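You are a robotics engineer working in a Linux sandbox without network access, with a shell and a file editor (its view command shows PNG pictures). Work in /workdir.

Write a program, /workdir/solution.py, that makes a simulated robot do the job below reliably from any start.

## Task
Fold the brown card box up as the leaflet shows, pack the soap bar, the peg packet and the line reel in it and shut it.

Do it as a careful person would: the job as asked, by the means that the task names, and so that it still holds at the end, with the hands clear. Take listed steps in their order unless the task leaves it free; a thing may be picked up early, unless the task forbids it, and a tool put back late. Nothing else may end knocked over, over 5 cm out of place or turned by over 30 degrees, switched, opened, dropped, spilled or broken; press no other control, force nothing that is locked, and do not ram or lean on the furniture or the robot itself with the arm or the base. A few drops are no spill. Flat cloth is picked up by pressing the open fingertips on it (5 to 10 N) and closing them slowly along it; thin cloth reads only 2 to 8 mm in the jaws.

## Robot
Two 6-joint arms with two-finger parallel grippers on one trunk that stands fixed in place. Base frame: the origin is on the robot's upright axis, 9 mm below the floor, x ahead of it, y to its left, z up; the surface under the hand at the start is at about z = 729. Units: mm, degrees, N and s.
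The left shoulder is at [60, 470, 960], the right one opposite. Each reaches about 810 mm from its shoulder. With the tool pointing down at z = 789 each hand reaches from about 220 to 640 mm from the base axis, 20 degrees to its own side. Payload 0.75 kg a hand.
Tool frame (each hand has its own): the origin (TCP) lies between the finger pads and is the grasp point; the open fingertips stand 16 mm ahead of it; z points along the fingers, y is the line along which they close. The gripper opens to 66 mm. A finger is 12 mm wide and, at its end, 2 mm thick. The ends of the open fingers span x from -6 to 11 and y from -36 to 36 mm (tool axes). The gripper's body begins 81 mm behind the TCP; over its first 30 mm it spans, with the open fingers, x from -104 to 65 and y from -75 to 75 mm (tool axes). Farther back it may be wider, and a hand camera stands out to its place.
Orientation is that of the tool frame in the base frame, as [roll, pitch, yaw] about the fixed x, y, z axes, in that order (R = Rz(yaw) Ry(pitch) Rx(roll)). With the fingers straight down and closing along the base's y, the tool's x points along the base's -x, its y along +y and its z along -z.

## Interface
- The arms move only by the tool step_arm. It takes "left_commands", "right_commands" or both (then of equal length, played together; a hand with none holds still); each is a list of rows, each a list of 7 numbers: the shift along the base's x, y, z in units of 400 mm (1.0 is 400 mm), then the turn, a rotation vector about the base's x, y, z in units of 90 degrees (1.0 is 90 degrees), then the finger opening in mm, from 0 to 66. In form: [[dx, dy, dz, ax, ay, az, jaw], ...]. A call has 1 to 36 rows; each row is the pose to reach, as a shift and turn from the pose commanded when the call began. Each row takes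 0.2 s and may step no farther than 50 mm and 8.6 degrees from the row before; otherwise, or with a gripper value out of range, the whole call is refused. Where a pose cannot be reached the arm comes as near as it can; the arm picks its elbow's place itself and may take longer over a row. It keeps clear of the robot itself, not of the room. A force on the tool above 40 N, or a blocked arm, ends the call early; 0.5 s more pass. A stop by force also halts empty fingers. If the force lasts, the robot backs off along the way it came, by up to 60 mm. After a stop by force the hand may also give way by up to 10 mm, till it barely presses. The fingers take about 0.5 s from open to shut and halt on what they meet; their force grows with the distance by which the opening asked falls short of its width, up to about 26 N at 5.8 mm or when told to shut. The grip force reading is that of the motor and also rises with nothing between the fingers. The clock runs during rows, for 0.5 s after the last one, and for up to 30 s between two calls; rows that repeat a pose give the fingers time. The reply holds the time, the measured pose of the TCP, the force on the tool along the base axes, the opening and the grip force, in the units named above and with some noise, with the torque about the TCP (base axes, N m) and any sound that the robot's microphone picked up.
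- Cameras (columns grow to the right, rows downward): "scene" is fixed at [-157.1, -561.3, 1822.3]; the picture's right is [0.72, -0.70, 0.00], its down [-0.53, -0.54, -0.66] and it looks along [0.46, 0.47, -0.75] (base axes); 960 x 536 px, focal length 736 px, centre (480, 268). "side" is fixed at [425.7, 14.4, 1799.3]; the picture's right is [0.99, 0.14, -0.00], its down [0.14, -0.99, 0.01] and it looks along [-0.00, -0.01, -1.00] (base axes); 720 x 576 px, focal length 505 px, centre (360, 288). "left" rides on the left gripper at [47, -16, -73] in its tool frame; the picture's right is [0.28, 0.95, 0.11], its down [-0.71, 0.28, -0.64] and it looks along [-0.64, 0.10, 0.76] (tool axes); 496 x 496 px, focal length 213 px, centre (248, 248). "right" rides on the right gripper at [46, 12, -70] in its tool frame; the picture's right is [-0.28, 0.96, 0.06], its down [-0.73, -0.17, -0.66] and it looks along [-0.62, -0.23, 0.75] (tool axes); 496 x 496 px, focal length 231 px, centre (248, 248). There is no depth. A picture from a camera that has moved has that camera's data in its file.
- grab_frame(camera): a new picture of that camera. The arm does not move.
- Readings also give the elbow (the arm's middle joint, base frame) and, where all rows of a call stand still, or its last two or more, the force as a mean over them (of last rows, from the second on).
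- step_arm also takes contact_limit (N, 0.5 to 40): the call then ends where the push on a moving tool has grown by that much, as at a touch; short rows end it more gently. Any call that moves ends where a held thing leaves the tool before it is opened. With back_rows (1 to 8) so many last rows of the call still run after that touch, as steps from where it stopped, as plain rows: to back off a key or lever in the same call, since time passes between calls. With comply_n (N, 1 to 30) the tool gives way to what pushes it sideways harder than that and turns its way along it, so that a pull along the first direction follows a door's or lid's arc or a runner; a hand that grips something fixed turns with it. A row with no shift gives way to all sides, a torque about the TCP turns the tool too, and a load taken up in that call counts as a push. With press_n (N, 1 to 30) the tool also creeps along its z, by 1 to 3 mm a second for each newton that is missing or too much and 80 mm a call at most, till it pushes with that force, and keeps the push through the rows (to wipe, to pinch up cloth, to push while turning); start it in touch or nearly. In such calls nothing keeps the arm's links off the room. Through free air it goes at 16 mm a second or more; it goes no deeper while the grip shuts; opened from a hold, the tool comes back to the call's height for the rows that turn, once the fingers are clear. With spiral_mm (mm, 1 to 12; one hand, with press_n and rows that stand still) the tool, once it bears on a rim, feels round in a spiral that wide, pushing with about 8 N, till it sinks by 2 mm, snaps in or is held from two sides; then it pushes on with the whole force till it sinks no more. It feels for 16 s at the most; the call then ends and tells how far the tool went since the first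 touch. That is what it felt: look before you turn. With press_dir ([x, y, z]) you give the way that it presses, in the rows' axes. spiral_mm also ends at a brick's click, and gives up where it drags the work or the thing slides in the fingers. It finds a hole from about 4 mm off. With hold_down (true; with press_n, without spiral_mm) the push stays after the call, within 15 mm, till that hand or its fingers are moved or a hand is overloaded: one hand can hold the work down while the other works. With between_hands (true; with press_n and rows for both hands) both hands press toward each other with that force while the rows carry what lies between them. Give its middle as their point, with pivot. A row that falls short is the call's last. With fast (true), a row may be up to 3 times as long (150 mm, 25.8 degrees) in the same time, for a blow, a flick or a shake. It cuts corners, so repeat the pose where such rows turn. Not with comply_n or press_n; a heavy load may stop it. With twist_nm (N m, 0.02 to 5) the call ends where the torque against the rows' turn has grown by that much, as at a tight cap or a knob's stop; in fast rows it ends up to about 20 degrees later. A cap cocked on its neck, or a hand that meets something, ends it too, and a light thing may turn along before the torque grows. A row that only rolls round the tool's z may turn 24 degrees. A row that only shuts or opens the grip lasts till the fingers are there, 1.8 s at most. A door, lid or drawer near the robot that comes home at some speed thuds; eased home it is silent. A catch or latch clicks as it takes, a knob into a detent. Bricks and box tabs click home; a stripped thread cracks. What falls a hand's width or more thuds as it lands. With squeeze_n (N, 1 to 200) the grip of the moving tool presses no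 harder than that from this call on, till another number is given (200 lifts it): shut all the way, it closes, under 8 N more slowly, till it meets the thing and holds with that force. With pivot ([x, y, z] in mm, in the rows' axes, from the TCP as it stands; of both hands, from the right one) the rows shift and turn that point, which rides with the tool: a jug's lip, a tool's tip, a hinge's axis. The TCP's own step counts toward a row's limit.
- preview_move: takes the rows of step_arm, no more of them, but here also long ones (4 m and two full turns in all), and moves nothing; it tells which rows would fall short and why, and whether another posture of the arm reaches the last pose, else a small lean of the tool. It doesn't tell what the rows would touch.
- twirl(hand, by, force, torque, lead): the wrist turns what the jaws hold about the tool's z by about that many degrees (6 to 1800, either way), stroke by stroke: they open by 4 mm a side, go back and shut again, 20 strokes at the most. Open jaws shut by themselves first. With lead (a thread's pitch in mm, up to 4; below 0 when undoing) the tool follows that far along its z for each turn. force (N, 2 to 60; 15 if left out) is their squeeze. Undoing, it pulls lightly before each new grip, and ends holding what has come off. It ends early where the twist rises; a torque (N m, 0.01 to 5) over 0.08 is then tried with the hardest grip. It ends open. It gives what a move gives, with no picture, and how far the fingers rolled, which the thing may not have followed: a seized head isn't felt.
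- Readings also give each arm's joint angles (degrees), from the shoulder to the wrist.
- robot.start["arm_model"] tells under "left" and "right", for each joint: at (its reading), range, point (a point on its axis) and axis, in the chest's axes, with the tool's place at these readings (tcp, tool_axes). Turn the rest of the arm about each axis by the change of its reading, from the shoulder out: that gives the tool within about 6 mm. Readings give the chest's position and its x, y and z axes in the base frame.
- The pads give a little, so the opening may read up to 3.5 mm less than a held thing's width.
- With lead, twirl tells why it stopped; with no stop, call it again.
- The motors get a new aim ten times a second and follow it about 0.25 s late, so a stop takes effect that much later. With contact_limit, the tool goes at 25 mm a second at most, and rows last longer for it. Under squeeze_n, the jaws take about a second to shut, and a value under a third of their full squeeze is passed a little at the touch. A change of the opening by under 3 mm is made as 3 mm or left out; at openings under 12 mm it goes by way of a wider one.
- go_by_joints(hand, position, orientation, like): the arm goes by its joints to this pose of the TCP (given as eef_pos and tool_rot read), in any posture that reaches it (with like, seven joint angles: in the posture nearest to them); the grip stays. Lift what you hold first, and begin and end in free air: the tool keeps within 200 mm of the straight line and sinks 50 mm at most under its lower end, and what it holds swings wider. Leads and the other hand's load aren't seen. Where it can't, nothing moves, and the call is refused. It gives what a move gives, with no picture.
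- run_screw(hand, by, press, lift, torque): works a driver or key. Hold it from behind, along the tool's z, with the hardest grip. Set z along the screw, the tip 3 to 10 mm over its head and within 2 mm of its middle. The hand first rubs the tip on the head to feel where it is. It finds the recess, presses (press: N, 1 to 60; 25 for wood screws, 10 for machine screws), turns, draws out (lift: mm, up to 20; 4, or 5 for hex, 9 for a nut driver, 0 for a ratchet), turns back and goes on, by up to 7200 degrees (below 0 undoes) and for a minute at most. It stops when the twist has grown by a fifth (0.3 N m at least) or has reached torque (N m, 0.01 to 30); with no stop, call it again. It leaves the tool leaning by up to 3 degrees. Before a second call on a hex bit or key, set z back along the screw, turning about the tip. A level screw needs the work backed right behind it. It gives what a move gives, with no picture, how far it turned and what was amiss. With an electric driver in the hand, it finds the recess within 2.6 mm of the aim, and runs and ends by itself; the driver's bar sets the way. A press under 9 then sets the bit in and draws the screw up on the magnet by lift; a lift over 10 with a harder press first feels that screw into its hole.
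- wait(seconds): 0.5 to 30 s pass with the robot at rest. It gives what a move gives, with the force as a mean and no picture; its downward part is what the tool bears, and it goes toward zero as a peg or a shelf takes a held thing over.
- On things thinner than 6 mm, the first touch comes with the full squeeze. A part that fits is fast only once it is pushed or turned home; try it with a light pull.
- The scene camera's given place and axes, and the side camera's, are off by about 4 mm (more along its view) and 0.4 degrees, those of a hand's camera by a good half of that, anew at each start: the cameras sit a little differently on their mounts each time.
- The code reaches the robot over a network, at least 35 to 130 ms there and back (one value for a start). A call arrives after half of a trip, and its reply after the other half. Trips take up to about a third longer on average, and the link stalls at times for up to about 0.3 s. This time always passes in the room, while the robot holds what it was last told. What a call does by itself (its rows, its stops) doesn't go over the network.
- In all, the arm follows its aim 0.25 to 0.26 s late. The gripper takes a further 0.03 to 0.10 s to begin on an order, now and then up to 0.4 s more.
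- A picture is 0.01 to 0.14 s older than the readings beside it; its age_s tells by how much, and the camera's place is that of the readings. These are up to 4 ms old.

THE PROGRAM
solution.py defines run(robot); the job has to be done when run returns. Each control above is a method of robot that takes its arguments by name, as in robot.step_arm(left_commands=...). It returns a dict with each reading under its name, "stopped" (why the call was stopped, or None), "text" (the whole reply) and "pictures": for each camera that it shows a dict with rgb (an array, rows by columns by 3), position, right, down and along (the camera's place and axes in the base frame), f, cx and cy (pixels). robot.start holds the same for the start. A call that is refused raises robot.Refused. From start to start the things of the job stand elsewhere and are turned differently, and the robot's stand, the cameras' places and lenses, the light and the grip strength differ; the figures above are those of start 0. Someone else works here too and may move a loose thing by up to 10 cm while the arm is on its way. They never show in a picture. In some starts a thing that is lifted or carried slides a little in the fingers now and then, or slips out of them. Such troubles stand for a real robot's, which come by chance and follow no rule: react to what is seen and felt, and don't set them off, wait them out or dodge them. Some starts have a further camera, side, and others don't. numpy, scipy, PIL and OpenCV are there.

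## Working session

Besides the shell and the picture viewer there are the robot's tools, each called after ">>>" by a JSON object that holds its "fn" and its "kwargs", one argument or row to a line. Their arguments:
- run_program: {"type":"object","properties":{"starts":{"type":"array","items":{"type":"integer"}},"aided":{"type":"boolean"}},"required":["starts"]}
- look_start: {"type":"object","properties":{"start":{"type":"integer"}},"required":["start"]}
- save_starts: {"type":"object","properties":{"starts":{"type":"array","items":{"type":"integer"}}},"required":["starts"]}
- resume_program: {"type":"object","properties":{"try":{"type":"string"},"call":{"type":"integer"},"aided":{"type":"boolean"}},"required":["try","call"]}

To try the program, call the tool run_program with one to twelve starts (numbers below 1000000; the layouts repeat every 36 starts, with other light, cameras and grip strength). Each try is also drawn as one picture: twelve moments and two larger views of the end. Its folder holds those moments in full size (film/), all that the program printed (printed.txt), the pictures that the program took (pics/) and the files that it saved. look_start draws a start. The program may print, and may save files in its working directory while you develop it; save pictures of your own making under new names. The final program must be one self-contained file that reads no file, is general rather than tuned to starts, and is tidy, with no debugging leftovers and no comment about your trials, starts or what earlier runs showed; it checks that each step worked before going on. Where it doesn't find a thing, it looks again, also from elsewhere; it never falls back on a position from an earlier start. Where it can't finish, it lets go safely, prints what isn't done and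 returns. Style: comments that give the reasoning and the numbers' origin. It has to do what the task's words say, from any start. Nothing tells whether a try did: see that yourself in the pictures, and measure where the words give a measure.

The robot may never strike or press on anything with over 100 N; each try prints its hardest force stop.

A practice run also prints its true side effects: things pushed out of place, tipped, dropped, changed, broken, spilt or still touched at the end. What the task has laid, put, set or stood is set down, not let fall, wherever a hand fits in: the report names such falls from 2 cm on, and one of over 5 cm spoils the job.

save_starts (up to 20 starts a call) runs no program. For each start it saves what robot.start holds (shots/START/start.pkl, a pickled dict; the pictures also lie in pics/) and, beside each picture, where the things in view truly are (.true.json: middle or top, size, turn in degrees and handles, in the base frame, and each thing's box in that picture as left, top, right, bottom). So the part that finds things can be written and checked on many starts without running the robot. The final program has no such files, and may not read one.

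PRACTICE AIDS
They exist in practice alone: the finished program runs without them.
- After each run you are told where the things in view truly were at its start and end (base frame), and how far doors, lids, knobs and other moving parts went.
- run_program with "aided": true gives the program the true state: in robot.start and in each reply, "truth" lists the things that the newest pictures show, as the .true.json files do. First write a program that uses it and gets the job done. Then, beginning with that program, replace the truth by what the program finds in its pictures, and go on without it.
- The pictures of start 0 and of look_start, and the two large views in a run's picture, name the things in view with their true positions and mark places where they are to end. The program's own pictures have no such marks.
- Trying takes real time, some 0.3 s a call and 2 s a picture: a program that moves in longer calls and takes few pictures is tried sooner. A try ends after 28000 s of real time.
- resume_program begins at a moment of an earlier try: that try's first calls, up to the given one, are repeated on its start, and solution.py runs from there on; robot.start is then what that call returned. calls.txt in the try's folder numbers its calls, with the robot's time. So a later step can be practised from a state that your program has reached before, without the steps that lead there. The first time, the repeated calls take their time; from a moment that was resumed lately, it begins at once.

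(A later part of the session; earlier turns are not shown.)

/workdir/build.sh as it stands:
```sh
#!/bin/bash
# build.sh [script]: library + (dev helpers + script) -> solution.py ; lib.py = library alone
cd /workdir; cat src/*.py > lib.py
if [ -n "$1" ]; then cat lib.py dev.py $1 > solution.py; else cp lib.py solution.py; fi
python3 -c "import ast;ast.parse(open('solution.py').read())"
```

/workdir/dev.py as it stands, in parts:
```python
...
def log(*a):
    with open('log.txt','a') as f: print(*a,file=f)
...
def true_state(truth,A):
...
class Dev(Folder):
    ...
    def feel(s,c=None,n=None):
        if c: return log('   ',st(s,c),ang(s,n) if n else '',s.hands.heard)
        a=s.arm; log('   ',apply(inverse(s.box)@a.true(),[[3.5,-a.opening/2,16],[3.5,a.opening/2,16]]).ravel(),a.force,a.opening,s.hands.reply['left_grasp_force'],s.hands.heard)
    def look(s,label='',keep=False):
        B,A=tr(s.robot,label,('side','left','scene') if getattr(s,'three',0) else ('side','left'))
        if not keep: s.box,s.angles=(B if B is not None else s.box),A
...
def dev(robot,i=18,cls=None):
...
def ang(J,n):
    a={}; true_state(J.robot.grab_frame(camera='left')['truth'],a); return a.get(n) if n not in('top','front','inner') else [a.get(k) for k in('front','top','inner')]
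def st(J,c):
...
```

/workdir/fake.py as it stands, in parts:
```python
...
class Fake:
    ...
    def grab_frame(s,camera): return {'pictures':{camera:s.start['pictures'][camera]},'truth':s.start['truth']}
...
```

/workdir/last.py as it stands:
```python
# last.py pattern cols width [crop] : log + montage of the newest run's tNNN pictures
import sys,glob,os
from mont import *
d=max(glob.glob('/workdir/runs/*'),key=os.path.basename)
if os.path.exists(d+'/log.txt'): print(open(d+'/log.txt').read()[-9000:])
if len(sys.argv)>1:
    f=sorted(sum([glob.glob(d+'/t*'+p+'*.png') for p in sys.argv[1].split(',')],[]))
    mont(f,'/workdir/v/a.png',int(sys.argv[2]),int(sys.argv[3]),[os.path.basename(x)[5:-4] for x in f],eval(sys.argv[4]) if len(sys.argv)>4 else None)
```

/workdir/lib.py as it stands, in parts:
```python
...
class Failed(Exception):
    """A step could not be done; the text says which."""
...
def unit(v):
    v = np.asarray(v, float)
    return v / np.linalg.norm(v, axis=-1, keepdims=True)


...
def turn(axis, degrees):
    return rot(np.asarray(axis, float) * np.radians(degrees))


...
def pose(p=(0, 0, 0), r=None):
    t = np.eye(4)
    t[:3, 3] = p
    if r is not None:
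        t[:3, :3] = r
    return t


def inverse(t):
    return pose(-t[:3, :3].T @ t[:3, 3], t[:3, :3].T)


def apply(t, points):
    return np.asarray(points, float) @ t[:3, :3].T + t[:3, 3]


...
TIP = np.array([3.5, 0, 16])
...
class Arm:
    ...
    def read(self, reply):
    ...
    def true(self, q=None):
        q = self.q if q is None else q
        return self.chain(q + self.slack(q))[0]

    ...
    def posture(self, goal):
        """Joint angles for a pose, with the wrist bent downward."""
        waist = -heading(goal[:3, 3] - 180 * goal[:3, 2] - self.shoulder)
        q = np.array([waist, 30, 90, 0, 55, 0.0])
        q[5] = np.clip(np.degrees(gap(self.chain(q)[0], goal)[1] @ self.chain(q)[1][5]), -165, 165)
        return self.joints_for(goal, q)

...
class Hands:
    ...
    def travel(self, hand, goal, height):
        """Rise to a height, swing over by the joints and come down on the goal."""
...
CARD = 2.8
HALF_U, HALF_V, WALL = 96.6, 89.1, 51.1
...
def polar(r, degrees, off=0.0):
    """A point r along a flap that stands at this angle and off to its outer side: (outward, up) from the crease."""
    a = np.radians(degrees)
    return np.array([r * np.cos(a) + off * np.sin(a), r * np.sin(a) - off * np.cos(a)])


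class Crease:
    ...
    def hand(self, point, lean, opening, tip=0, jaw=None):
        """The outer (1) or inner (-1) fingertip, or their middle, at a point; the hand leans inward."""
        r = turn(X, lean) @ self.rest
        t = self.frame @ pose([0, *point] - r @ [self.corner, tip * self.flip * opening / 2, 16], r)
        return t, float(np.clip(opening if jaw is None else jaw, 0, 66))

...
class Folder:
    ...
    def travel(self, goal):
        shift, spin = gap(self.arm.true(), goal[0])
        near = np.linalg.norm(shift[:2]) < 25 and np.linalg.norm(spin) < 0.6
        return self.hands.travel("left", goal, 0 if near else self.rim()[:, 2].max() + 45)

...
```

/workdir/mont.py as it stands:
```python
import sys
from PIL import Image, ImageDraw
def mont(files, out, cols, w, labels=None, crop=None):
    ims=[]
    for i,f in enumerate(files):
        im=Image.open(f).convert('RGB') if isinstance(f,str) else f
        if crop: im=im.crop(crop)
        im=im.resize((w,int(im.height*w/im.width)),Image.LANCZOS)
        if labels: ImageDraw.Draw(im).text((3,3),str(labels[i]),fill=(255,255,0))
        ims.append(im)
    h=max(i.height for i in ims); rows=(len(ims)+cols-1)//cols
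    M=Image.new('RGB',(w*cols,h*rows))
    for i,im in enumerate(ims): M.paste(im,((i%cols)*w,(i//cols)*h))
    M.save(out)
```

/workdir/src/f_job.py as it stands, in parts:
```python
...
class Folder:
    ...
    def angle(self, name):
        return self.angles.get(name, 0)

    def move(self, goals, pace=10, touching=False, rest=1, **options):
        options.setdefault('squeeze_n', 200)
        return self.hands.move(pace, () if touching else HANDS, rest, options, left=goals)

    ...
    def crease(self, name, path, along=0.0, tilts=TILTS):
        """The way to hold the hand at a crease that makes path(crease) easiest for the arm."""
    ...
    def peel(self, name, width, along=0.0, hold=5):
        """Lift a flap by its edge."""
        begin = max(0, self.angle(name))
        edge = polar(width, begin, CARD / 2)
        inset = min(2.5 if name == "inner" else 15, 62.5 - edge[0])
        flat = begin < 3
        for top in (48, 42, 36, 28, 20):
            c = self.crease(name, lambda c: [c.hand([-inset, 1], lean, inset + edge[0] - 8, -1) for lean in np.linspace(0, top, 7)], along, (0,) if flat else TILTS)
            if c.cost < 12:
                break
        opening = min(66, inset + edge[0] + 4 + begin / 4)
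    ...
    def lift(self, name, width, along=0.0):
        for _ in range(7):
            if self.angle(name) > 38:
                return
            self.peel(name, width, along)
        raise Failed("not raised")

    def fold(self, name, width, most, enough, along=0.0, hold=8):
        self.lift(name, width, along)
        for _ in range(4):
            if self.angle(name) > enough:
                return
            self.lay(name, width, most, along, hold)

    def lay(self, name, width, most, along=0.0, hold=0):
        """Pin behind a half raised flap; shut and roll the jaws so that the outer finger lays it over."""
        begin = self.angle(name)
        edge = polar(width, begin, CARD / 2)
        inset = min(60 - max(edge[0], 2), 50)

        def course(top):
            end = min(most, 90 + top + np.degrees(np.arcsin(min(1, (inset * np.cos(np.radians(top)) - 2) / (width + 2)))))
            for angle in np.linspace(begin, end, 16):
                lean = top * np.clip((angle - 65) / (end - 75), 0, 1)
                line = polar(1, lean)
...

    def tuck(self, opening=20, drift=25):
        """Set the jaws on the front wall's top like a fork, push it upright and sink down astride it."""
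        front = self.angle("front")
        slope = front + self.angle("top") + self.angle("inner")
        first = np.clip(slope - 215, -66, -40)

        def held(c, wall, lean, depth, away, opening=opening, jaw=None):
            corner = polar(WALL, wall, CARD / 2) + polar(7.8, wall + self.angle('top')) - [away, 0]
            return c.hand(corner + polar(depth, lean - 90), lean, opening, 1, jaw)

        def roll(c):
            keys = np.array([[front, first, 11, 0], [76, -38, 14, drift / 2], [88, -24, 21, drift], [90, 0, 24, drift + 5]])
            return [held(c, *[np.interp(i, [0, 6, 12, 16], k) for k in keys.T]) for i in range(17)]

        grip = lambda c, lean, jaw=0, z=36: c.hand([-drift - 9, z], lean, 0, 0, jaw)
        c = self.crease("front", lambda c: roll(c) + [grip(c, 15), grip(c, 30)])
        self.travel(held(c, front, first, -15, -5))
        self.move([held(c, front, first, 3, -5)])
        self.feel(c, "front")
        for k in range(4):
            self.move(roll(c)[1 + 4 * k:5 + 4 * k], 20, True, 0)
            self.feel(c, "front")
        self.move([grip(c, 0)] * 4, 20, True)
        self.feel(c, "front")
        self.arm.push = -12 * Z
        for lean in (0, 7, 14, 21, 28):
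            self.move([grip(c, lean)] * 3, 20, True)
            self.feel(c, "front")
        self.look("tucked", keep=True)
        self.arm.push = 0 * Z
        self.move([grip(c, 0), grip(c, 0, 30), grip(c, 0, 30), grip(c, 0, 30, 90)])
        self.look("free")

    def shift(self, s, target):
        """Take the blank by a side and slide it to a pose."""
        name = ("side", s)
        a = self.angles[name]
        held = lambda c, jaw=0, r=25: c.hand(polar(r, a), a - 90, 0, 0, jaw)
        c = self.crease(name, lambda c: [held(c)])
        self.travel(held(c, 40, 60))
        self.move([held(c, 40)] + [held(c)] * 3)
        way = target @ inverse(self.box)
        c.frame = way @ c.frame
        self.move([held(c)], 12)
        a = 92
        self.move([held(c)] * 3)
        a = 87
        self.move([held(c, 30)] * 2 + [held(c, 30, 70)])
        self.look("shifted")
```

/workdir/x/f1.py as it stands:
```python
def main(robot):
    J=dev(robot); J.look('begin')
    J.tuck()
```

```bash
cd /workdir && python3 - <<'E'
s=open('src/f_job.py').read()
s=s.replace("[90, 0, 24, drift + 5]]","[90, -5, 30, drift + 5], [90, 0, 44, drift + 6]]").replace("[0, 6, 12, 16], k) for k in keys.T]) for i in range(17)]","[0, 6, 12, 16, 20], k) for k in keys.T]) for i in range(21)]")
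s=s.replace("for k in range(4):\n            self.move(roll(c)[1 + 4 * k","for k in range(5):\n            self.move(roll(c)[1 + 4 * k")
s=s.replace("jaw=0, z=36:","jaw=0, z=19:").replace("for lean in (0, 7, 14, 21, 28):","for lean in (0, 6, 12, 18, 24):").replace("self.arm.push = -12 * Z","self.arm.push = -8 * Z")
open('src/f_job.py','w').write(s)
E
./build.sh x/f1.py
```

```text
(no output)
```

>>> {"fn": "resume_program", "kwargs": {
  "try": "054_start18",
  "call": 385,
  "aided": true
}}

```text
start 18: the program ran to its end; ended at 748 s after 32 calls; force stops 8, the hardest at 64 N; side effects: gift box front is still touched; gift box inner is still touched; picture: runs/059_start18/film.png
truly, at the start (base frame, mm): brown card box middle [392.0, 46.0, 720.0], turned -4.0 degrees; soap bar middle [319.0, -212.0, 734.0], turned 91.0 degrees; brown card box inside top [392.0, 48.0, 721.0], turned -4.0 degrees; peg packet middle [422.0, -238.0, 734.0], turned -42.0 degrees; line reel middle [489.0, -291.0, 734.0], turned 123.0 degrees; small white tray middle [406.0, -248.0, 725.0], turned -103.0 degrees; brown card box inner wall middle [381.0, -126.0, 720.0], turned to -0.0 degrees (shut 90.0, open 0.0); brown card box left side middle [270.0, 54.0, 720.0], turned to 0.0 degrees (shut 90.0, open 0.0); brown card box wall top middle [382.0, -97.0, 720.0], turned to -0.0 degrees (shut 90.0, open 0.0); brown card box back wall middle [399.0, 161.0, 720.0], turned to -0.0 degrees (shut 90.0, open 0.0); brown card box left back ear middle [278.0, 168.0, 720.0], turned to 0.0 degrees (shut 90.0, open 0.0); brown card box front wall middle [384.0, -69.0, 720.0], turned to -0.0 degrees (shut 90.0, open 0.0); brown card box left front ear middle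 [263.0, -61.0, 720.0], turned to -0.0 degrees (shut 90.0, open 0.0); brown card box right side middle [514.0, 38.0, 720.0], turned to 0.0 degrees (shut 90.0, open 0.0); brown card box right front ear middle [506.0, -77.0, 720.0], turned to -0.0 degrees (shut 90.0, open 0.0); brown card box right back ear middle [521.0, 152.0, 720.0], turned to 0.0 degrees (shut 90.0, open 0.0)
truly, at the end (base frame, mm): brown card box middle [393.0, 377.0, 722.0], turned -5.0 degrees; soap bar middle [319.0, -212.0, 734.0], turned 91.0 degrees; brown card box inside top [394.0, 378.0, 723.0], turned -5.0 degrees; peg packet middle [422.0, -238.0, 734.0], turned -42.0 degrees; line reel middle [489.0, -291.0, 734.0], turned 123.0 degrees; brown card box wall top middle [386.0, 291.0, 778.0], turned to 27.1 degrees (shut 90.0, open 0.0); brown card box inner wall middle [387.0, 303.0, 758.0], turned to 127.1 degrees (shut 90.0, open 0.0); brown card box front wall middle [386.0, 289.0, 750.0], turned to 90.5 degrees (shut 90.0, open 0.0); brown card box right side middle [491.0, 369.0, 748.0], turned to 86.5 degrees (shut 90.0, open 0.0); brown card box left side middle [296.0, 385.0, 748.0], turned to 86.6 degrees (shut 90.0, open 0.0); brown card box right back ear middle [471.0, 462.0, 747.0], turned to 79.0 degrees (shut 90.0, open 0.0); brown card box left back ear middle [331.0, 475.0, 747.0], turned to 77.7 degrees (shut 90.0, open 0.0); brown card box back wall middle [403.0, 491.0, 720.0], turned to 1.4 degrees (shut 90.0, open 0.0); small white tray middle [406.0, -248.0, 725.0], turned -103.0 degrees; brown card box lid middle [412.0, 600.0, 720.0], turned to -0.0 degrees (shut 90.0, open 0.0); brown card box right lid wing middle [524.0, 594.0, 720.0], turned to 0.1 degrees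 (shut 90.0, open 0.0)
truly, parts that move: brown card box inner wall turns from 90 (shut) to 0 (open) degrees: -0 at the start, -0 to 127.2 on the way, 127.1 at the end; brown card box left side turns from 90 (shut) to 0 (open) degrees: 0 at the start, 0 to 86.8 on the way, 86.6 at the end; brown card box wall top turns from 90 (shut) to 0 (open) degrees: -0 at the start, -0.4 to 31.2 on the way, 27.1 at the end; brown card box back wall turns from 90 (shut) to 0 (open) degrees: -0 at the start, -0 to 1.4 on the way, 1.4 at the end; brown card box left back ear turns from 90 (shut) to 0 (open) degrees: 0 at the start, 0 to 77.7 on the way, 77.7 at the end; brown card box front wall turns from 90 (shut) to 0 (open) degrees: -0 at the start, -0 to 91.3 on the way, 90.5 at the end; brown card box left front ear turns from 90 (shut) to 0 (open) degrees: -0 at the start, -0 to 100 on the way, 89.9 at the end; brown card box right side turns from 90 (shut) to 0 (open) degrees: 0 at the start, 0 to 88.2 on the way, 86.5 at the end
MOVE 737.8 stopped in row 3 (left hand): the force on the tool passed its limit at 51 N (the readings are from after the stop); the commanded pose is now the measured one []
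MOVE 739.1 stopped in row 4 (left hand): the force on the tool passed its limit at 64 N (the readings are from after the stop); the commanded pose is now the measured one []
MOVE 740.2 stopped in row 3 (left hand): the force on the tool passed its limit at 48 N (the readings are from after the stop); the commanded pose is now the measured one []
MOVE 741.4 stopped in row 3 (left hand): the force on the tool passed its limit at 50 N (the readings are from after the stop); the commanded pose is now the measured one []
MOVE 742.5 stopped in row 3 (left hand): the force on the tool passed its limit at 49 N (the readings are from after the stop); the commanded pose is now the measured one []
MOVE 743.8 stopped in row 3 (left hand): the force on the tool passed its limit at 52 N (the readings are from after the stop); the commanded pose is now the measured one []
MOVE 745.0 stopped in row 4 (left hand): the force on the tool passed its limit at 48 N (the readings are from after the stop); the commanded pose is now the measured one []
MOVE 747.5 stopped in row 7 (left hand): the force on the tool passed its limit at 40 N (the readings are from after the stop); the commanded pose is now the measured one []
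```

```bash
cd /workdir; python3 last.py side,left 4 400 | cut -c1-190 | grep -v "# crease"
```

```text
resumed 722_95_69_160 [722.4  95.4  68.8 160.1]
385 begin [380.  356.  719.8] yaw -5.2 tilt 0 front=58.1 inner=73.5 s-=84.0 e--=87.5 e-+=77.7 s+=81.7 e+-=87.5 e++=79.1
    in 28.0,65.1 out 36.3,46.5 (52.0) F [  7.  -10.8  -7.4] o 20.4 g 0.1 [58.1, -0.4, 73.5] 
    in -10.3,61.3 out 3.4,46.2 (85.8) F [ 5.7 -8.8 -4.4] o 20.4 g 0.5 [61.1, 0.1, 86.7] 
    in -29.8,57.3 out -12.5,46.0 (105.2) F [ 4.8 -7.9 -2.2] o 20.7 g 1.5 [75.3, 2.1, 103.5] 
    in -45.2,54.3 out -26.8,46.3 (120.1) F [ 3.6 -6.8  3.4] o 20.1 g 1.3 [91.0, 1.3, 104.5] 
    in -45.4,53.4 out -25.1,51.9 (115.8) F [-10.1   0.1  36.3] o 20.4 g 3.0 [91.3, 4.2, 103.3] 
    in -46.5,48.7 out -26.5,47.2 (119.3) F [ 2.4 -1.2 -2.7] o 20.1 g 1.3 [90.0, 4.1, 117.9] 
    in -43.9,47.3 out -27.6,46.7 (120.6) F [-2.1  1.   3.2] o 16.3 g 33.0 [90.0, 8.4, 121.3] 
    in -43.2,46.6 out -27.6,46.3 (120.8) F [ 0.8 -0.2  4.7] o 15.6 g 33.1 [90.0, 9.4, 123.0] 
    in -42.2,46.1 out -26.9,46.5 (120.1) F [ 0.2 -0.1  6.4] o 15.3 g 33.0 [89.9, 11.7, 123.9] 
    in -41.3,45.1 out -26.4,46.7 (119.5) F [-1.9  0.6  6.2] o 15.0 g 32.7 [90.2, 13.3, 126.1] 
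    in -37.5,43.5 out -23.6,47.0 (116.7) F [ 0.8 -2.2  6.5] o 14.3 g 31.5 [90.5, 23.1, 127.2] 
    in -36.9,43.2 out -24.8,47.7 (117.5) F [-8.4  4.5 41.1] o 12.9 g 33.2 [90.5, 31.1, 126.1] 
412 tucked [390.2 382.  719.8] yaw -5.3 tilt 0 front=90.5 top=31.2 inner=126.3 s-=86.8 e--=89.9 e-+=77.7 s+=86.8 e+-=87.5? e++=79.0
415 free [393.3 376.7 722.1] yaw -4.8 tilt 1 front=90.5 top=26.7 inner=127.2 back=1.4 s-=86.5 e--=89.9 e-+=77.7 s+=86.5 e+-=87.5? e++=79.0
```

```bash
cd /workdir
python3 - <<'E'
s=open('src/f_job.py').read()
s=s.replace("[76, -38, 14, drift / 2], [88, -24, 21, drift], [90, -5, 30, drift + 5], [90, 0, 44, drift + 6]]","[76, -38, 14, drift / 2], [88, -24, 19, drift], [90, -12, 30, drift - 1], [90, 0, 44, drift - 1]]").replace("c.hand([-drift - 9, z]","c.hand([-drift - 3, z]").replace("drift=25","drift=22")
open('src/f_job.py','w').write(s)
E
./build.sh x/f1.py
```

```text
(no output)
```

>>> {"fn": "resume_program", "kwargs": {
  "try": "054_start18",
  "call": 385,
  "aided": true
}}

```text
start 18: the program ran to its end; ended at 752 s after 32 calls; force stops 0; side effects: none; picture: runs/060_start18/film.png
truly, at the start (base frame, mm): brown card box middle [392.0, 46.0, 720.0], turned -4.0 degrees; soap bar middle [319.0, -212.0, 734.0], turned 91.0 degrees; brown card box inside top [392.0, 48.0, 721.0], turned -4.0 degrees; peg packet middle [422.0, -238.0, 734.0], turned -42.0 degrees; line reel middle [489.0, -291.0, 734.0], turned 123.0 degrees; small white tray middle [406.0, -248.0, 725.0], turned -103.0 degrees; brown card box inner wall middle [381.0, -126.0, 720.0], turned to -0.0 degrees (shut 90.0, open 0.0); brown card box left side middle [270.0, 54.0, 720.0], turned to 0.0 degrees (shut 90.0, open 0.0); brown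 card box wall top middle [382.0, -97.0, 720.0], turned to -0.0 degrees (shut 90.0, open 0.0); brown card box back wall middle [399.0, 161.0, 720.0], turned to -0.0 degrees (shut 90.0, open 0.0); brown card box left back ear middle [278.0, 168.0, 720.0], turned to 0.0 degrees (shut 90.0, open 0.0); brown card box front wall middle [384.0, -69.0, 720.0], turned to -0.0 degrees (shut 90.0, open 0.0); brown card box left front ear middle [263.0, -61.0, 720.0], turned to -0.0 degrees (shut 90.0, open 0.0); brown card box right side middle [514.0, 38.0, 720.0], turned to 0.0 degrees (shut 90.0, open 0.0); brown card box right front ear middle [506.0, -77.0, 720.0], turned to -0.0 degrees (shut 90.0, open 0.0); brown card box right back ear middle [521.0, 152.0, 720.0], turned to 0.0 degrees (shut 90.0, open 0.0)
truly, at the end (base frame, mm): brown card box middle [378.0, 375.0, 720.0], turned -5.0 degrees; soap bar middle [319.0, -212.0, 734.0], turned 91.0 degrees; brown card box inside top [379.0, 376.0, 721.0], turned -5.0 degrees; peg packet middle [422.0, -238.0, 734.0], turned -42.0 degrees; line reel middle [489.0, -291.0, 734.0], turned 123.0 degrees; brown card box inner wall middle [371.0, 296.0, 772.0], turned to 84.0 degrees (shut 90.0, open 0.0); brown card box wall top middle [369.0, 270.0, 771.0], turned to 30.9 degrees (shut 90.0, open 0.0); brown card box front wall middle [369.0, 278.0, 744.0], turned to 70.9 degrees (shut 90.0, open 0.0); brown card box left front ear middle [302.0, 294.0, 747.0], turned to 87.2 degrees (shut 90.0, open 0.0); brown card box right side middle [476.0, 366.0, 745.0], turned to 86.3 degrees (shut 90.0, open 0.0); brown card box left side middle [281.0, 384.0, 745.0], turned to 86.3 degrees (shut 90.0, open 0.0); brown card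 box right back ear middle [457.0, 459.0, 747.0], turned to 79.0 degrees (shut 90.0, open 0.0); brown card box left back ear middle [317.0, 473.0, 747.0], turned to 77.6 degrees (shut 90.0, open 0.0); brown card box back wall middle [389.0, 489.0, 720.0], turned to -0.0 degrees (shut 90.0, open 0.0); small white tray middle [406.0, -248.0, 725.0], turned -103.0 degrees; brown card box lid middle [399.0, 598.0, 720.0], turned to 0.0 degrees (shut 90.0, open 0.0)
truly, parts that move: brown card box inner wall turns from 90 (shut) to 0 (open) degrees: -0 at the start, -0 to 125.7 on the way, 84 at the end; brown card box left side turns from 90 (shut) to 0 (open) degrees: 0 at the start, 0 to 87.9 on the way, 86.3 at the end; brown card box wall top turns from 90 (shut) to 0 (open) degrees: -0 at the start, -0.4 to 59.4 on the way, 30.9 at the end; brown card box back wall turns from 90 (shut) to 0 (open) degrees: -0 at the start, -0.6 to -0 on the way, -0 at the end; brown card box left back ear turns from 90 (shut) to 0 (open) degrees: 0 at the start, 0 to 77.7 on the way, 77.6 at the end; brown card box front wall turns from 90 (shut) to 0 (open) degrees: -0 at the start, -0 to 90.6 on the way, 70.9 at the end; brown card box left front ear turns from 90 (shut) to 0 (open) degrees: -0 at the start, -0 to 90 on the way, 87.2 at the end; brown card box right side turns from 90 (shut) to 0 (open) degrees: 0 at the start, 0 to 87.9 on the way, 86.3 at the end
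```

```bash
cd /workdir; python3 last.py side,left 4 400 | cut -c1-190 | grep -v "# crease"
```

```text
resumed 722_95_69_160 [722.4  95.4  68.8 160.1]
385 begin [380.  356.  719.8] yaw -5.2 tilt 0 front=58.1 inner=73.5 s-=84.0 e--=87.5 e-+=77.7 s+=81.7 e+-=87.5 e++=79.1
    in 27.6,65.4 out 35.8,46.7 (52.5) F [  7.1 -10.8  -7.4] o 20.4 g 0.1 [58.1, -0.4, 73.5] 
    in -9.4,61.9 out 4.4,46.9 (84.7) F [ 5.7 -8.6 -4.3] o 20.4 g 0.6 [64.1, 0.4, 87.1] 
    in -27.0,59.4 out -9.9,48.3 (101.6) F [ 4.9 -8.6 -1. ] o 20.4 g 0.2 [72.4, 1.5, 98.1] 
    in -43.1,56.2 out -24.1,47.9 (116.7) F [ 5.7 -5.7  1.1] o 20.7 g 0.9 [83.8, 1.9, 104.2] 
    in -47.8,43.9 out -26.9,39.3 (124.3) F [ 2.4 -0.4  9.8] o 21.4 g 3.7 [90.0, 9.1, 125.1] 
    in -42.4,24.9 out -21.3,25.1 (130.3) F [ 3.4  4.1 20.8] o 21.1 g 7.9 [90.4, 30.0, 125.6] 
    in -29.6,21.7 out -19.1,21.8 (131.2) F [-1.4  1.2 -4.4] o 10.5 g 19.8 [90.6, 50.5, 123.9] 
    in -27.9,21.5 out -20.1,21.6 (133.0) F [-1.3  1.7  3.4] o 7.8 g 33.1 [90.6, 57.2, 122.1] 
    in -27.5,20.5 out -18.7,21.4 (131.2) F [ 3.  -3.  14.2] o 8.8 g 33.0 [90.5, 58.8, 120.6] 
    in -28.4,19.4 out -17.4,21.8 (128.6) F [ 3.5 -5.9 10.2] o 11.2 g 33.1 [90.5, 59.2, 120.2] 
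    in -29.1,17.7 out -14.8,22.4 (123.6) F [ 0.3 -5.6 14.4] o 15.0 g 32.8 [90.5, 59.3, 120.1] 
    in -30.3,15.8 out -13.5,23.3 (120.0) F [ 1.1 -6.5 14.8] o 18.4 g 32.7 [90.5, 59.4, 120.1] 
412 tucked [379.2 379.6 719.7] yaw -5.7 tilt 0 front=90.5 top=59.4 inner=120.1 s-=87.9 e--=90.0 e-+=77.6 s+=87.9 e+-=87.5? e++=79.0
415 free [378.4 374.9 719.7] yaw -5.3 tilt 0 front=70.9 top=30.9 inner=84.0 s-=86.3 e--=87.2 e-+=77.6 s+=86.3 e+-=87.5? e++=79.0
```

```bash
cd /workdir
cat > x/f1.py <<'E'
def main(robot):
    J=dev(robot); J.look('begin'); H=J.hands; R=H.right
    way=pose([380,170,J.box[2,3]],J.box[:3,:3])@inverse(J.box)
    J.arm.push=0*Z
    J.move([(pose(2*Z)@way@J.arm.true(),0),(way@J.arm.true(),0)],20); J.look('moved')
    log(J.arm.true())
    toward=unit([.35,.6,-.72])
    def at(z): return hand(apply(J.box,[-80,-84.5,z]),toward,np.array([.5,.87,0])*flip),0
    for flip in (1,-1):
        log(flip,R.posture(at(56)[0]),at(56)[0][:3,0])
        if at(56)[0][0,0]>0: break
    H.travel('right',at(90),950); H.move(right=at(64)); H.move(right=at(64)); J.look('near',keep=True)
    robot.grab_frame(camera='right')
    H.move(4,(),right=at(56))
    for f,jaw in ((6,0),(12,0),(18,0),(18,11),(18,14)):
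        R.push=-f*Z
        H.move(4,(),right=[at(55)]*3,left=[(J.arm.true(J.arm.aim),jaw)]*3,options=dict(squeeze_n=200))
        log(f,jaw,apply(inverse(J.box)@R.true(),TIP),R.force,J.arm.opening,ang(J,'top'),H.heard)
    J.look('pressed',keep=True)
    R.push=0*Z
    H.move(right=at(120)); J.look('off',keep=True)
    J.move([(J.arm.true(),30)]*2+[(pose(80*Z)@J.arm.true(),30)]); J.look('free')
E
./build.sh x/f1.py; sed -n 398,406p runs/060_start18/calls.txt
```

```text
398 736.4 s grab_frame
399 737.9 s step_arm
400 738.0 s grab_frame
401 739.8 s step_arm
402 739.8 s grab_frame
403 741.2 s step_arm
404 741.2 s grab_frame
405 742.6 s step_arm
406 742.7 s grab_frame
```

>>> {"fn": "resume_program", "kwargs": {
  "try": "060_start18",
  "call": 403,
  "aided": true
}}

```text
start 18: the program ran to its end; ended at 771 s after 32 calls; force stops 0; side effects: none; picture: runs/061_start18/film.png
truly, at the start (base frame, mm): brown card box middle [392.0, 46.0, 720.0], turned -4.0 degrees; soap bar middle [319.0, -212.0, 734.0], turned 91.0 degrees; brown card box inside top [392.0, 48.0, 721.0], turned -4.0 degrees; peg packet middle [422.0, -238.0, 734.0], turned -42.0 degrees; line reel middle [489.0, -291.0, 734.0], turned 123.0 degrees; small white tray middle [406.0, -248.0, 725.0], turned -103.0 degrees; brown card box inner wall middle [381.0, -126.0, 720.0], turned to -0.0 degrees (shut 90.0, open 0.0); brown card box left side middle [270.0, 54.0, 720.0], turned to 0.0 degrees (shut 90.0, open 0.0); brown card box wall top middle [382.0, -97.0, 720.0], turned to -0.0 degrees (shut 90.0, open 0.0); brown card box back wall middle [399.0, 161.0, 720.0], turned to -0.0 degrees (shut 90.0, open 0.0); brown card box left back ear middle [278.0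, 168.0, 720.0], turned to 0.0 degrees (shut 90.0, open 0.0); brown card box front wall middle [384.0, -69.0, 720.0], turned to -0.0 degrees (shut 90.0, open 0.0); brown card box left front ear middle [263.0, -61.0, 720.0], turned to -0.0 degrees (shut 90.0, open 0.0); brown card box right side middle [514.0, 38.0, 720.0], turned to 0.0 degrees (shut 90.0, open 0.0); brown card box right front ear middle [506.0, -77.0, 720.0], turned to -0.0 degrees (shut 90.0, open 0.0); brown card box right back ear middle [521.0, 152.0, 720.0], turned to 0.0 degrees (shut 90.0, open 0.0)
truly, at the end (base frame, mm): brown card box middle [379.0, 165.0, 720.0], turned -6.0 degrees; soap bar middle [319.0, -212.0, 734.0], turned 91.0 degrees; brown card box inside top [380.0, 167.0, 721.0], turned -6.0 degrees; peg packet middle [422.0, -238.0, 734.0], turned -42.0 degrees; line reel middle [489.0, -291.0, 734.0], turned 123.0 degrees; brown card box inner wall middle [371.0, 86.0, 772.0], turned to 84.1 degrees (shut 90.0, open 0.0); brown card box wall top middle [369.0, 60.0, 771.0], turned to 31.3 degrees (shut 90.0, open 0.0); brown card box front wall middle [370.0, 68.0, 744.0], turned to 70.9 degrees (shut 90.0, open 0.0); brown card box left front ear middle [302.0, 85.0, 747.0], turned to 87.3 degrees (shut 90.0, open 0.0); brown card box right side middle [477.0, 155.0, 745.0], turned to 86.5 degrees (shut 90.0, open 0.0); brown card box left side middle [282.0, 175.0, 745.0], turned to 86.5 degrees (shut 90.0, open 0.0); brown card box right back ear middle [458.0, 249.0, 747.0], turned to 79.0 degrees (shut 90.0, open 0.0); brown card box left back ear middle [319.0, 263.0, 747.0], turned to 77.6 degrees (shut 90.0, open 0.0); brown card box back wall middle [391.0,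 279.0, 720.0], turned to -0.1 degrees (shut 90.0, open 0.0); brown card box lid middle [402.0, 388.0, 720.0], turned to 0.1 degrees (shut 90.0, open 0.0); brown card box right lid wing middle [514.0, 380.0, 720.0], turned to 0.1 degrees (shut 90.0, open 0.0)
truly, parts that move: brown card box inner wall turns from 90 (shut) to 0 (open) degrees: -0 at the start, -0 to 125.7 on the way, 84.1 at the end; brown card box left side turns from 90 (shut) to 0 (open) degrees: 0 at the start, 0 to 87.9 on the way, 86.5 at the end; brown card box wall top turns from 90 (shut) to 0 (open) degrees: -0 at the start, -0.4 to 58.8 on the way, 31.3 at the end; brown card box back wall turns from 90 (shut) to 0 (open) degrees: -0 at the start, -0.6 to -0 on the way, -0.1 at the end; brown card box left back ear turns from 90 (shut) to 0 (open) degrees: 0 at the start, 0 to 77.7 on the way, 77.6 at the end; brown card box front wall turns from 90 (shut) to 0 (open) degrees: -0 at the start, -0 to 90.6 on the way, 70.9 at the end; brown card box left front ear turns from 90 (shut) to 0 (open) degrees: -0 at the start, -0 to 90 on the way, 87.3 at the end; brown card box right side turns from 90 (shut) to 0 (open) degrees: 0 at the start, 0 to 87.9 on the way, 86.5 at the end
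MOVE 754.7 None ['right hand out of reach, approached as far as the arm can: row 6 (row 6: the arm would meet the other arm; short by 6.0 mm and 3.0 degrees)']
MOVE 755.5 None ['right hand out of reach, approached as far as the arm can: row 1 (row 1: the arm would meet the other arm; short by 25.0 mm and 5.0 degrees)']
MOVE 756.3 None ['right hand out of reach, approached as far as the arm can: row 1 (row 1: the arm would meet the other arm; short by 24.0 mm and 5.0 degrees)']
MOVE 757.8 None ['right hand out of reach, approached as far as the arm can: row 2 (row 2: the arm would meet the other arm; short by 4.0 mm and 1.0 degrees)']
MOVE 758.6 None ['right hand out of reach, approached as far as the arm can: row 1 (row 1: the arm would meet the other arm; short by 3.0 mm and 1.0 degrees)']
MOVE 759.4 None ['right hand out of reach, approached as far as the arm can: row 1 (row 1: the arm would meet the other arm; short by 15.0 mm and 2.0 degrees)']
MOVE 760.2 None ['right hand out of reach, approached as far as the arm can: row 1 (row 1: the arm would meet the other arm; short by 12.0 mm and 1.0 degrees)']
MOVE 761.0 None ['right hand out of reach, approached as far as the arm can: row 1 (row 1: the arm would meet the other arm; short by 12.0 mm and 1.0 degrees)']
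```

```bash
cd /workdir; python3 last.py side,left 4 400 | cut -c1-190 | grep -v "# crease"
```

```text
resumed 741_76_58_151 [741.2  75.7  58.2 151.4]
403 begin [379.1 376.8 720.3] yaw -5.6 tilt 0 front=90.6 top=57.4 inner=121.9 s-=87.6 e--=90.0 e-+=77.6 s+=87.6 e++=79.0
406 moved [380.1 169.9 720. ] yaw -5.7 tilt 0 front=90.5 top=58.3 inner=121.1 s-=87.8 e--=90.0 e-+=77.6 s+=87.8 e++=79.0
[[ -1.    0.1   0.  378.5]
 [  0.1   1.   -0.   84.3]
 [ -0.   -0.   -1.  756.4]
 [  0.    0.    0.    1. ]]
1 (array([  70.4,   42.2,   97. ,  172.2,    7.7, -153.7]), np.float64(288.1237721956449)) [-0.9  0.5 -0. ]
-1 (array([ 71.5,  42.3,  97.2, 172.2,   8.4,  29.6]), np.float64(277.5783653021594)) [ 0.9 -0.5  0. ]
412 near [380.2 169.7 719.9] yaw -5.7 tilt 0 front=90.5 top=58.7 inner=120.7 s-=87.9 e--=90.0 e-+=77.6 s+=87.9 e++=79.0
6 0 [-10.8 -80.7 280.3] [ -3.3 -10.1  -0.5] 7.8 [90.5, 58.8, 120.6] 
12 0 [-10.8 -80.7 280.3] [-3.  -9.3  0.5] 7.8 [90.5, 58.8, 120.6] 
18 0 [-10.8 -80.7 280.3] [ -3.7 -10.1  -1. ] 7.8 [90.5, 58.8, 120.6] 
18 11 [-10.9 -80.6 280.3] [ -3.1 -10.7  -0.1] 8.2 [90.6, 56.1, 122.8] 
18 14 [-10.9 -80.6 280.3] [ -3.1 -10.5  -0.1] 12.9 [90.5, 49.9, 121.8] 
426 pressed [380.5 166.4 719.8] yaw -5.7 tilt 0 front=90.5 top=49.9 inner=121.8 s-=87.6 e--=89.9 e-+=77.6 s+=87.6 e++=79.0
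429 off [380.4 166.5 719.8] yaw -5.7 tilt 0 front=90.5 top=49.9 inner=121.8 s-=87.6 e--=89.9 e-+=77.6 s+=87.6 e++=79.0
432 free [379.4 164.9 719.8] yaw -5.8 tilt 0 front=70.9 top=31.3 inner=84.1 s-=86.5 e--=87.3 e-+=77.6 s+=86.5 e++=79.0
```

```bash
cd /workdir
python3 - <<'E'
s=open('src/f_job.py').read()
s=s.replace("""        return self.angles.get(name, 0)
""","""        return self.angles.get(name, 0)

    def raised(self, name):
        return self.angle(name) + (0.88 * self.angle("inner") if name == "top" else 0)
""")
s=s.replace("begin = max(0, self.angle(name))","begin = max(0, self.raised(name))").replace("begin = self.angle(name)","begin = self.raised(name)").replace("if self.angle(name) > 38","if self.raised(name) > 38").replace("if self.angle(name) > enough","if self.raised(name) > enough")
open('src/f_job.py','w').write(s)
E
cat > x/f1.py <<'E'
def main(robot):
    J=dev(robot); J.look('begin')
    J.fold('top',56.5,165,86)
    for i in range(2): J.peel('front',52.5,hold=8)
E
./build.sh x/f1.py; sed -n 239p runs/052_start18/calls.txt
```

```text
239 454.4 s step_arm
```

>>> {"fn": "resume_program", "kwargs": {
  "try": "052_start18",
  "call": 239,
  "aided": true
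}}

```text
start 18: the program ran to its end; ended at 631 s after 90 calls; force stops 2, the hardest at 49 N; side effects: none; picture: runs/062_start18/film.png
truly, at the start (base frame, mm): brown card box middle [392.0, 46.0, 720.0], turned -4.0 degrees; soap bar middle [319.0, -212.0, 734.0], turned 91.0 degrees; brown card box inside top [392.0, 48.0, 721.0], turned -4.0 degrees; peg packet middle [422.0, -238.0, 734.0], turned -42.0 degrees; line reel middle [489.0, -291.0, 734.0], turned 123.0 degrees; small white tray middle [406.0, -248.0, 725.0], turned -103.0 degrees; brown card box inner wall middle [381.0, -126.0, 720.0], turned to -0.0 degrees (shut 90.0, open 0.0); brown card box left side middle [270.0, 54.0, 720.0], turned to 0.0 degrees (shut 90.0, open 0.0); brown card box wall top middle [382.0, -97.0, 720.0], turned to -0.0 degrees (shut 90.0, open 0.0); brown card box back wall middle [399.0, 161.0, 720.0], turned to -0.0 degrees (shut 90.0, open 0.0); brown card box left back ear middle [278.0, 168.0, 720.0], turned to 0.0 degrees (shut 90.0, open 0.0); brown card box front wall middle [384.0, -69.0, 720.0], turned to -0.0 degrees (shut 90.0, open 0.0); brown card box left front ear middle [263.0, -61.0, 720.0], turned to -0.0 degrees (shut 90.0, open 0.0); brown card box right side middle [514.0, 38.0, 720.0], turned to 0.0 degrees (shut 90.0, open 0.0); brown card box right front ear middle [506.0, -77.0, 720.0], turned to -0.0 degrees (shut 90.0, open 0.0); brown card box right back ear middle [521.0, 152.0, 720.0], turned to 0.0 degrees (shut 90.0, open 0.0)
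truly, at the end (base frame, mm): brown card box middle [403.0, 404.0, 720.0], turned -4.0 degrees; soap bar middle [319.0, -212.0, 734.0], turned 91.0 degrees; brown card box inside top [403.0, 406.0, 721.0], turned -4.0 degrees; peg packet middle [422.0, -238.0, 734.0], turned -42.0 degrees; line reel middle [489.0, -291.0, 734.0], turned 123.0 degrees; brown card box wall top middle [394.0, 287.0, 763.0], turned to 75.3 degrees (shut 90.0, open 0.0); brown card box inner wall middle [396.0, 305.0, 785.0], turned to 3.3 degrees (shut 90.0, open 0.0); brown card box front wall middle [395.0, 300.0, 740.0], turned to 53.0 degrees (shut 90.0, open 0.0); brown card box right front ear middle [469.0, 308.0, 750.0], turned to 79.7 degrees (shut 90.0, open 0.0); brown card box left front ear middle [325.0, 319.0, 749.0], turned to 81.3 degrees (shut 90.0, open 0.0); brown card box right side middle [503.0, 397.0, 745.0], turned to 79.5 degrees (shut 90.0, open 0.0); brown card box left side middle [303.0, 411.0, 745.0], turned to 81.7 degrees (shut 90.0, open 0.0); brown card box right back ear middle [482.0, 490.0, 750.0], turned to 79.0 degrees (shut 90.0, open 0.0); brown card box left back ear middle [337.0, 501.0, 749.0], turned to 77.7 degrees (shut 90.0, open 0.0); brown card box back wall middle [411.0, 518.0, 720.0], turned to -0.0 degrees (shut 90.0, open 0.0); small white tray middle [406.0, -248.0, 725.0], turned -103.0 degrees
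truly, parts that move: brown card box inner wall turns from 90 (shut) to 0 (open) degrees: -0 at the start, -1 to 15.6 on the way, 3.3 at the end; brown card box left side turns from 90 (shut) to 0 (open) degrees: 0 at the start, 0 to 146.8 on the way, 81.7 at the end; brown card box wall top turns from 90 (shut) to 0 (open) degrees: -0 at the start, -0.1 to 154.7 on the way, 75.3 at the end; brown card box back wall turns from 90 (shut) to 0 (open) degrees: -0 at the start, -1.5 to 0.3 on the way, -0 at the end; brown card box left back ear turns from 90 (shut) to 0 (open) degrees: 0 at the start, -27 to 133.5 on the way, 77.7 at the end; brown card box front wall turns from 90 (shut) to 0 (open) degrees: -0 at the start, -0.1 to 92.7 on the way, 53 at the end; brown card box left front ear turns from 90 (shut) to 0 (open) degrees: -0 at the start, -27 to 134.2 on the way, 81.3 at the end; brown card box right side turns from 90 (shut) to 0 (open) degrees: 0 at the start, 0 to 136.5 on the way, 79.5 at the end
```

```bash
cd /workdir; python3 last.py side,left 4 400 | cut -c1-190 | grep -v "# crease"
```

```text
resumed 454_66_50_162 [454.4  65.5  50.3 162.5]
239 begin [399.1 339.  719.8] yaw -2.4 tilt 0 front=0.8 s-=84.1 e--=78.9 e-+=78.5 s+=76.7 e+-=78.7 e++=79.8
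  # -3.5
    in -3.0,0.8 out 54.0,-2.7 (-2.9) F [ 5.8 -7.4 14.2] o 57.1 g 7.9  
    in -2.2,1.8 out 31.0,36.9 (50.0) F [ 3.1 -7.  14.8] o 48.3 g 0.0 [-0.1, 5.8, -1.0] 
253 free [399.3 347.5 719.8] yaw -3.2 tilt 0 top=5.9 inner=-1.0 s-=84.0 e--=78.7 e-+=78.3 s+=76.7 e+-=78.6 e++=79.6
    in -6.4,1.2 out 54.8,-1.0 (-1.0) F [ 1.2 -2.5 17.3] o 61.2 g 8.7  
    in -2.1,4.1 out 32.2,42.2 (52.7) F [ 2.3 -6.7 16.2] o 51.3 g 3.6 [-0.1, 41.1, 14.8] 
267 free [399.3 354.6 719.8] yaw -3.3 tilt 0 top=19.4 inner=2.5 s-=84.0 e--=78.6 e-+=78.1 s+=76.7 e+-=78.5 e++=79.4
    in -10.0,1.3 out 49.1,-1.2 (-1.3) F [ 1.7 -2.6 17.6] o 59.2 g 8.8  
    in -6.2,3.4 out 26.4,39.0 (55.9) F [ 2.6 -6.8 18.4] o 48.3 g 5.9 [-0.0, 64.5, 15.6] 
278 free [399.9 364.1 719.9] yaw -3.5 tilt 0 top=34.9 inner=4.3 s-=84.0 e--=78.5 e-+=78.0 s+=76.7 e+-=78.3 e++=79.3
  # [ 15. 143.  45.   9.]
    in -11.8,3.1 out -5.5,9.3 (120.8) F [-3.7 -6.6 19.3] o 8.8 g 3.2 [-0.0, 130.1, 7.8] 
288 laid [399.7 370.9 719.8] yaw -3.8 tilt 0 top=76.4 inner=4.9 s-=83.9 e--=78.7 e-+=77.9 s+=76.7 e+-=78.6 e++=79.3
  # [ 49. 165.  31.  18.]
    in -47.8,2.5 out -32.6,11.5 (160.5) F [-0.2 -4.3 17.7] o 17.7 g 0.1 [0.0, 154.7, 10.6] 
301 laid [399.1 375.4 720. ] yaw -4.0 tilt 0 top=92.4 inner=5.0 s-=83.1 e--=78.8 e-+=77.9 s+=76.7 e+-=78.7 e++=79.2
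  # -2.7
    in -5.8,1.5 out 51.6,-1.3 (-1.4) F [ 2.8 -5.3 16.7] o 57.5 g 8.4  
    in -4.6,3.9 out 27.9,39.6 (54.8) F [-2.2 -6.8 20. ] o 48.3 g 5.3 [48.8, 96.9, 3.4] 
313 free [399.8 388.5 719.9] yaw -4.1 tilt 0 front=24.6 top=92.9 inner=3.7 s-=81.6 e--=78.9 e-+=77.8 s+=76.7 e+-=78.8 e++=79.1
    in -14.8,1.4 out 44.0,-1.0 (-1.3) F [-2.8  0.8 24.6] o 58.8 g 5.4  
    in -12.5,3.6 out 15.5,33.6 (65.3) F [-4.8 -2.4 22.1] o 41.1 g 4.0 [92.7, 68.7, 3.3] 
327 free [402.7 404.1 719.8] yaw -4.1 tilt 0 front=53.0 top=75.3 inner=3.3 s-=81.7 e--=81.3 e-+=77.7 s+=79.5 e+-=79.7 e++=79.0
```

```bash
cd /workdir && python3 - <<'E'
s=open('src/f_job.py').read()
i=s.index("    def tuck("); j=s.index("    def shift(")
s=s[:i]+'''    def tuck(self, opening=24, drift=22):
        """Set the jaws on the front wall's top like a fork, push it upright and sink down astride it."""
        front = self.angle("front")
        slope = front + self.angle("top") + self.angle("inner")
        first = np.clip(slope - 212, -66, -40)

        def held(c, wall, lean, depth, away, opening=opening, jaw=None):
            corner = polar(WALL + 2, wall, CARD / 2) - [away, 0]
            return c.hand(corner + polar(depth, lean - 90), lean, opening, 1, jaw)

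        def roll(c):
            keys = np.array([[front, first, 11, 0], [76, -36, 14, drift / 2], [88, -24, 16, drift], [90, -12, 26, drift - 1], [90, 0, 38, drift - 1]])
            return [held(c, *[np.interp(i, [0, 6, 12, 18, 22], k) for k in keys.T]) for i in range(23)]

        grip = lambda c, lean, jaw=0, z=16: c.hand([-drift - 3, z], lean, 0, 0, jaw)
        c = self.crease("front", lambda c: roll(c) + [grip(c, 12)])
        self.travel(held(c, front, first, -15, -5))
        self.move([held(c, front, first, 3, -5)])
        self.feel(c, "front")
        for k in range(11):
            self.move(roll(c)[1 + 2 * k:3 + 2 * k], 20, True, 0)
            self.feel(c, "front")
            if self.arm.force[2] > 30:
                raise Failed("jam")
        self.move([grip(c, 0)] * 5, 20, True)
        self.feel(c, "front")
        self.arm.push = -8 * Z
        for lean in (0, 6, 12):
            self.move([grip(c, lean)] * 3, 20, True)
            self.feel(c, "front")
        self.look("tucked", keep=True)
        self.arm.push = 0 * Z
        self.move([grip(c, 0), grip(c, 0, 30), grip(c, 0, 30), grip(c, 0, 30, 90)])
        self.look("free")

'''+s[j:]
open('src/f_job.py','w').write(s)
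s=open('dev.py').read()
s=s.replace("""a={}; true_state(J.robot.grab_frame(camera='left')['truth'],a); return a.get(n) if n not in('top','front','inner') else [a.get(k) for k in('front','top','inner')]""","""a={}; true_state(J.robot.grab_frame(camera='left' if n!='front' else 'scene')['truth'],a); return a.get(n) if n not in('top','front','inner') else ' '.join(f'{a[k]:.0f}' if k in a else '?' for k in['front','top','inner']+[('side',-1),('side',1),('ear',-1,-1),('ear',1,-1)]*(n=='front'))""")
open('dev.py','w').write(s)
E
cat > x/f1.py <<'E'
def main(robot):
    J=dev(robot); J.look('begin')
    J.shift(1,pose([380,350,J.box[2,3]],turn(Z,-5)))
    J.tuck()
E
./build.sh x/f1.py; sed -n 327p runs/062_start18/calls.txt
```

```text
327 631.0 s step_arm
```

>>> {"fn": "resume_program", "kwargs": {
  "try": "062_start18",
  "call": 327,
  "aided": true
}}

```text
start 18: the program ran to its end; ended at 677 s after 47 calls; force stops 0; side effects: none; picture: runs/063_start18/film.png
truly, at the start (base frame, mm): brown card box middle [392.0, 46.0, 720.0], turned -4.0 degrees; soap bar middle [319.0, -212.0, 734.0], turned 91.0 degrees; brown card box inside top [392.0, 48.0, 721.0], turned -4.0 degrees; peg packet middle [422.0, -238.0, 734.0], turned -42.0 degrees; line reel middle [489.0, -291.0, 734.0], turned 123.0 degrees; small white tray middle [406.0, -248.0, 725.0], turned -103.0 degrees; brown card box inner wall middle [381.0, -126.0, 720.0], turned to -0.0 degrees (shut 90.0, open 0.0); brown card box left side middle [270.0, 54.0, 720.0], turned to 0.0 degrees (shut 90.0, open 0.0); brown card box wall top middle [382.0, -97.0, 720.0], turned to -0.0 degrees (shut 90.0, open 0.0); brown card box back wall middle [399.0, 161.0, 720.0],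 turned to -0.0 degrees (shut 90.0, open 0.0); brown card box left back ear middle [278.0, 168.0, 720.0], turned to 0.0 degrees (shut 90.0, open 0.0); brown card box front wall middle [384.0, -69.0, 720.0], turned to -0.0 degrees (shut 90.0, open 0.0); brown card box left front ear middle [263.0, -61.0, 720.0], turned to -0.0 degrees (shut 90.0, open 0.0); brown card box right side middle [514.0, 38.0, 720.0], turned to 0.0 degrees (shut 90.0, open 0.0); brown card box right front ear middle [506.0, -77.0, 720.0], turned to -0.0 degrees (shut 90.0, open 0.0); brown card box right back ear middle [521.0, 152.0, 720.0], turned to 0.0 degrees (shut 90.0, open 0.0)
truly, at the end (base frame, mm): brown card box middle [396.0, 443.0, 720.0], turned -7.0 degrees; soap bar middle [319.0, -212.0, 734.0], turned 91.0 degrees; brown card box inside top [396.0, 445.0, 721.0], turned -7.0 degrees; peg packet middle [422.0, -238.0, 734.0], turned -42.0 degrees; line reel middle [489.0, -291.0, 734.0], turned 123.0 degrees; brown card box inner wall middle [380.0, 320.0, 765.0], turned to 5.0 degrees (shut 90.0, open 0.0); brown card box wall top middle [378.0, 308.0, 739.0], turned to 92.8 degrees (shut 90.0, open 0.0); brown card box front wall middle [381.0, 331.0, 728.0], turned to 18.4 degrees (shut 90.0, open 0.0); brown card box right front ear middle [455.0, 343.0, 749.0], turned to 78.6 degrees (shut 90.0, open 0.0); brown card box left front ear middle [314.0, 362.0, 748.0], turned to 78.7 degrees (shut 90.0, open 0.0); brown card box right side middle [495.0, 430.0, 745.0], turned to 81.6 degrees (shut 90.0, open 0.0); brown card box left side middle [297.0, 456.0, 745.0], turned to 84.0 degrees (shut 90.0, open 0.0); small white tray middle [406.0, -248.0, 725.0], turned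 -103.0 degrees; brown card box right back ear middle [479.0, 524.0, 749.0], turned to 79.0 degrees (shut 90.0, open 0.0); brown card box left back ear middle [337.0, 544.0, 748.0], turned to 77.6 degrees (shut 90.0, open 0.0); brown card box back wall middle [411.0, 557.0, 720.0], turned to -0.0 degrees (shut 90.0, open 0.0)
truly, parts that move: brown card box inner wall turns from 90 (shut) to 0 (open) degrees: -0 at the start, -1 to 15.6 on the way, 5 at the end; brown card box left side turns from 90 (shut) to 0 (open) degrees: 0 at the start, 0 to 90.7 on the way, 84 at the end; brown card box wall top turns from 90 (shut) to 0 (open) degrees: -0 at the start, -0 to 154.7 on the way, 92.8 at the end; brown card box back wall turns from 90 (shut) to 0 (open) degrees: -0 at the start, -0.5 to 0.1 on the way, -0 at the end; brown card box left back ear turns from 90 (shut) to 0 (open) degrees: 0 at the start, 0 to 78.5 on the way, 77.6 at the end; brown card box front wall turns from 90 (shut) to 0 (open) degrees: -0 at the start, -0.1 to 92.7 on the way, 18.4 at the end; brown card box left front ear turns from 90 (shut) to 0 (open) degrees: -0 at the start, -0 to 112.5 on the way, 78.7 at the end; brown card box right side turns from 90 (shut) to 0 (open) degrees: 0 at the start, 0 to 91.8 on the way, 81.6 at the end
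```

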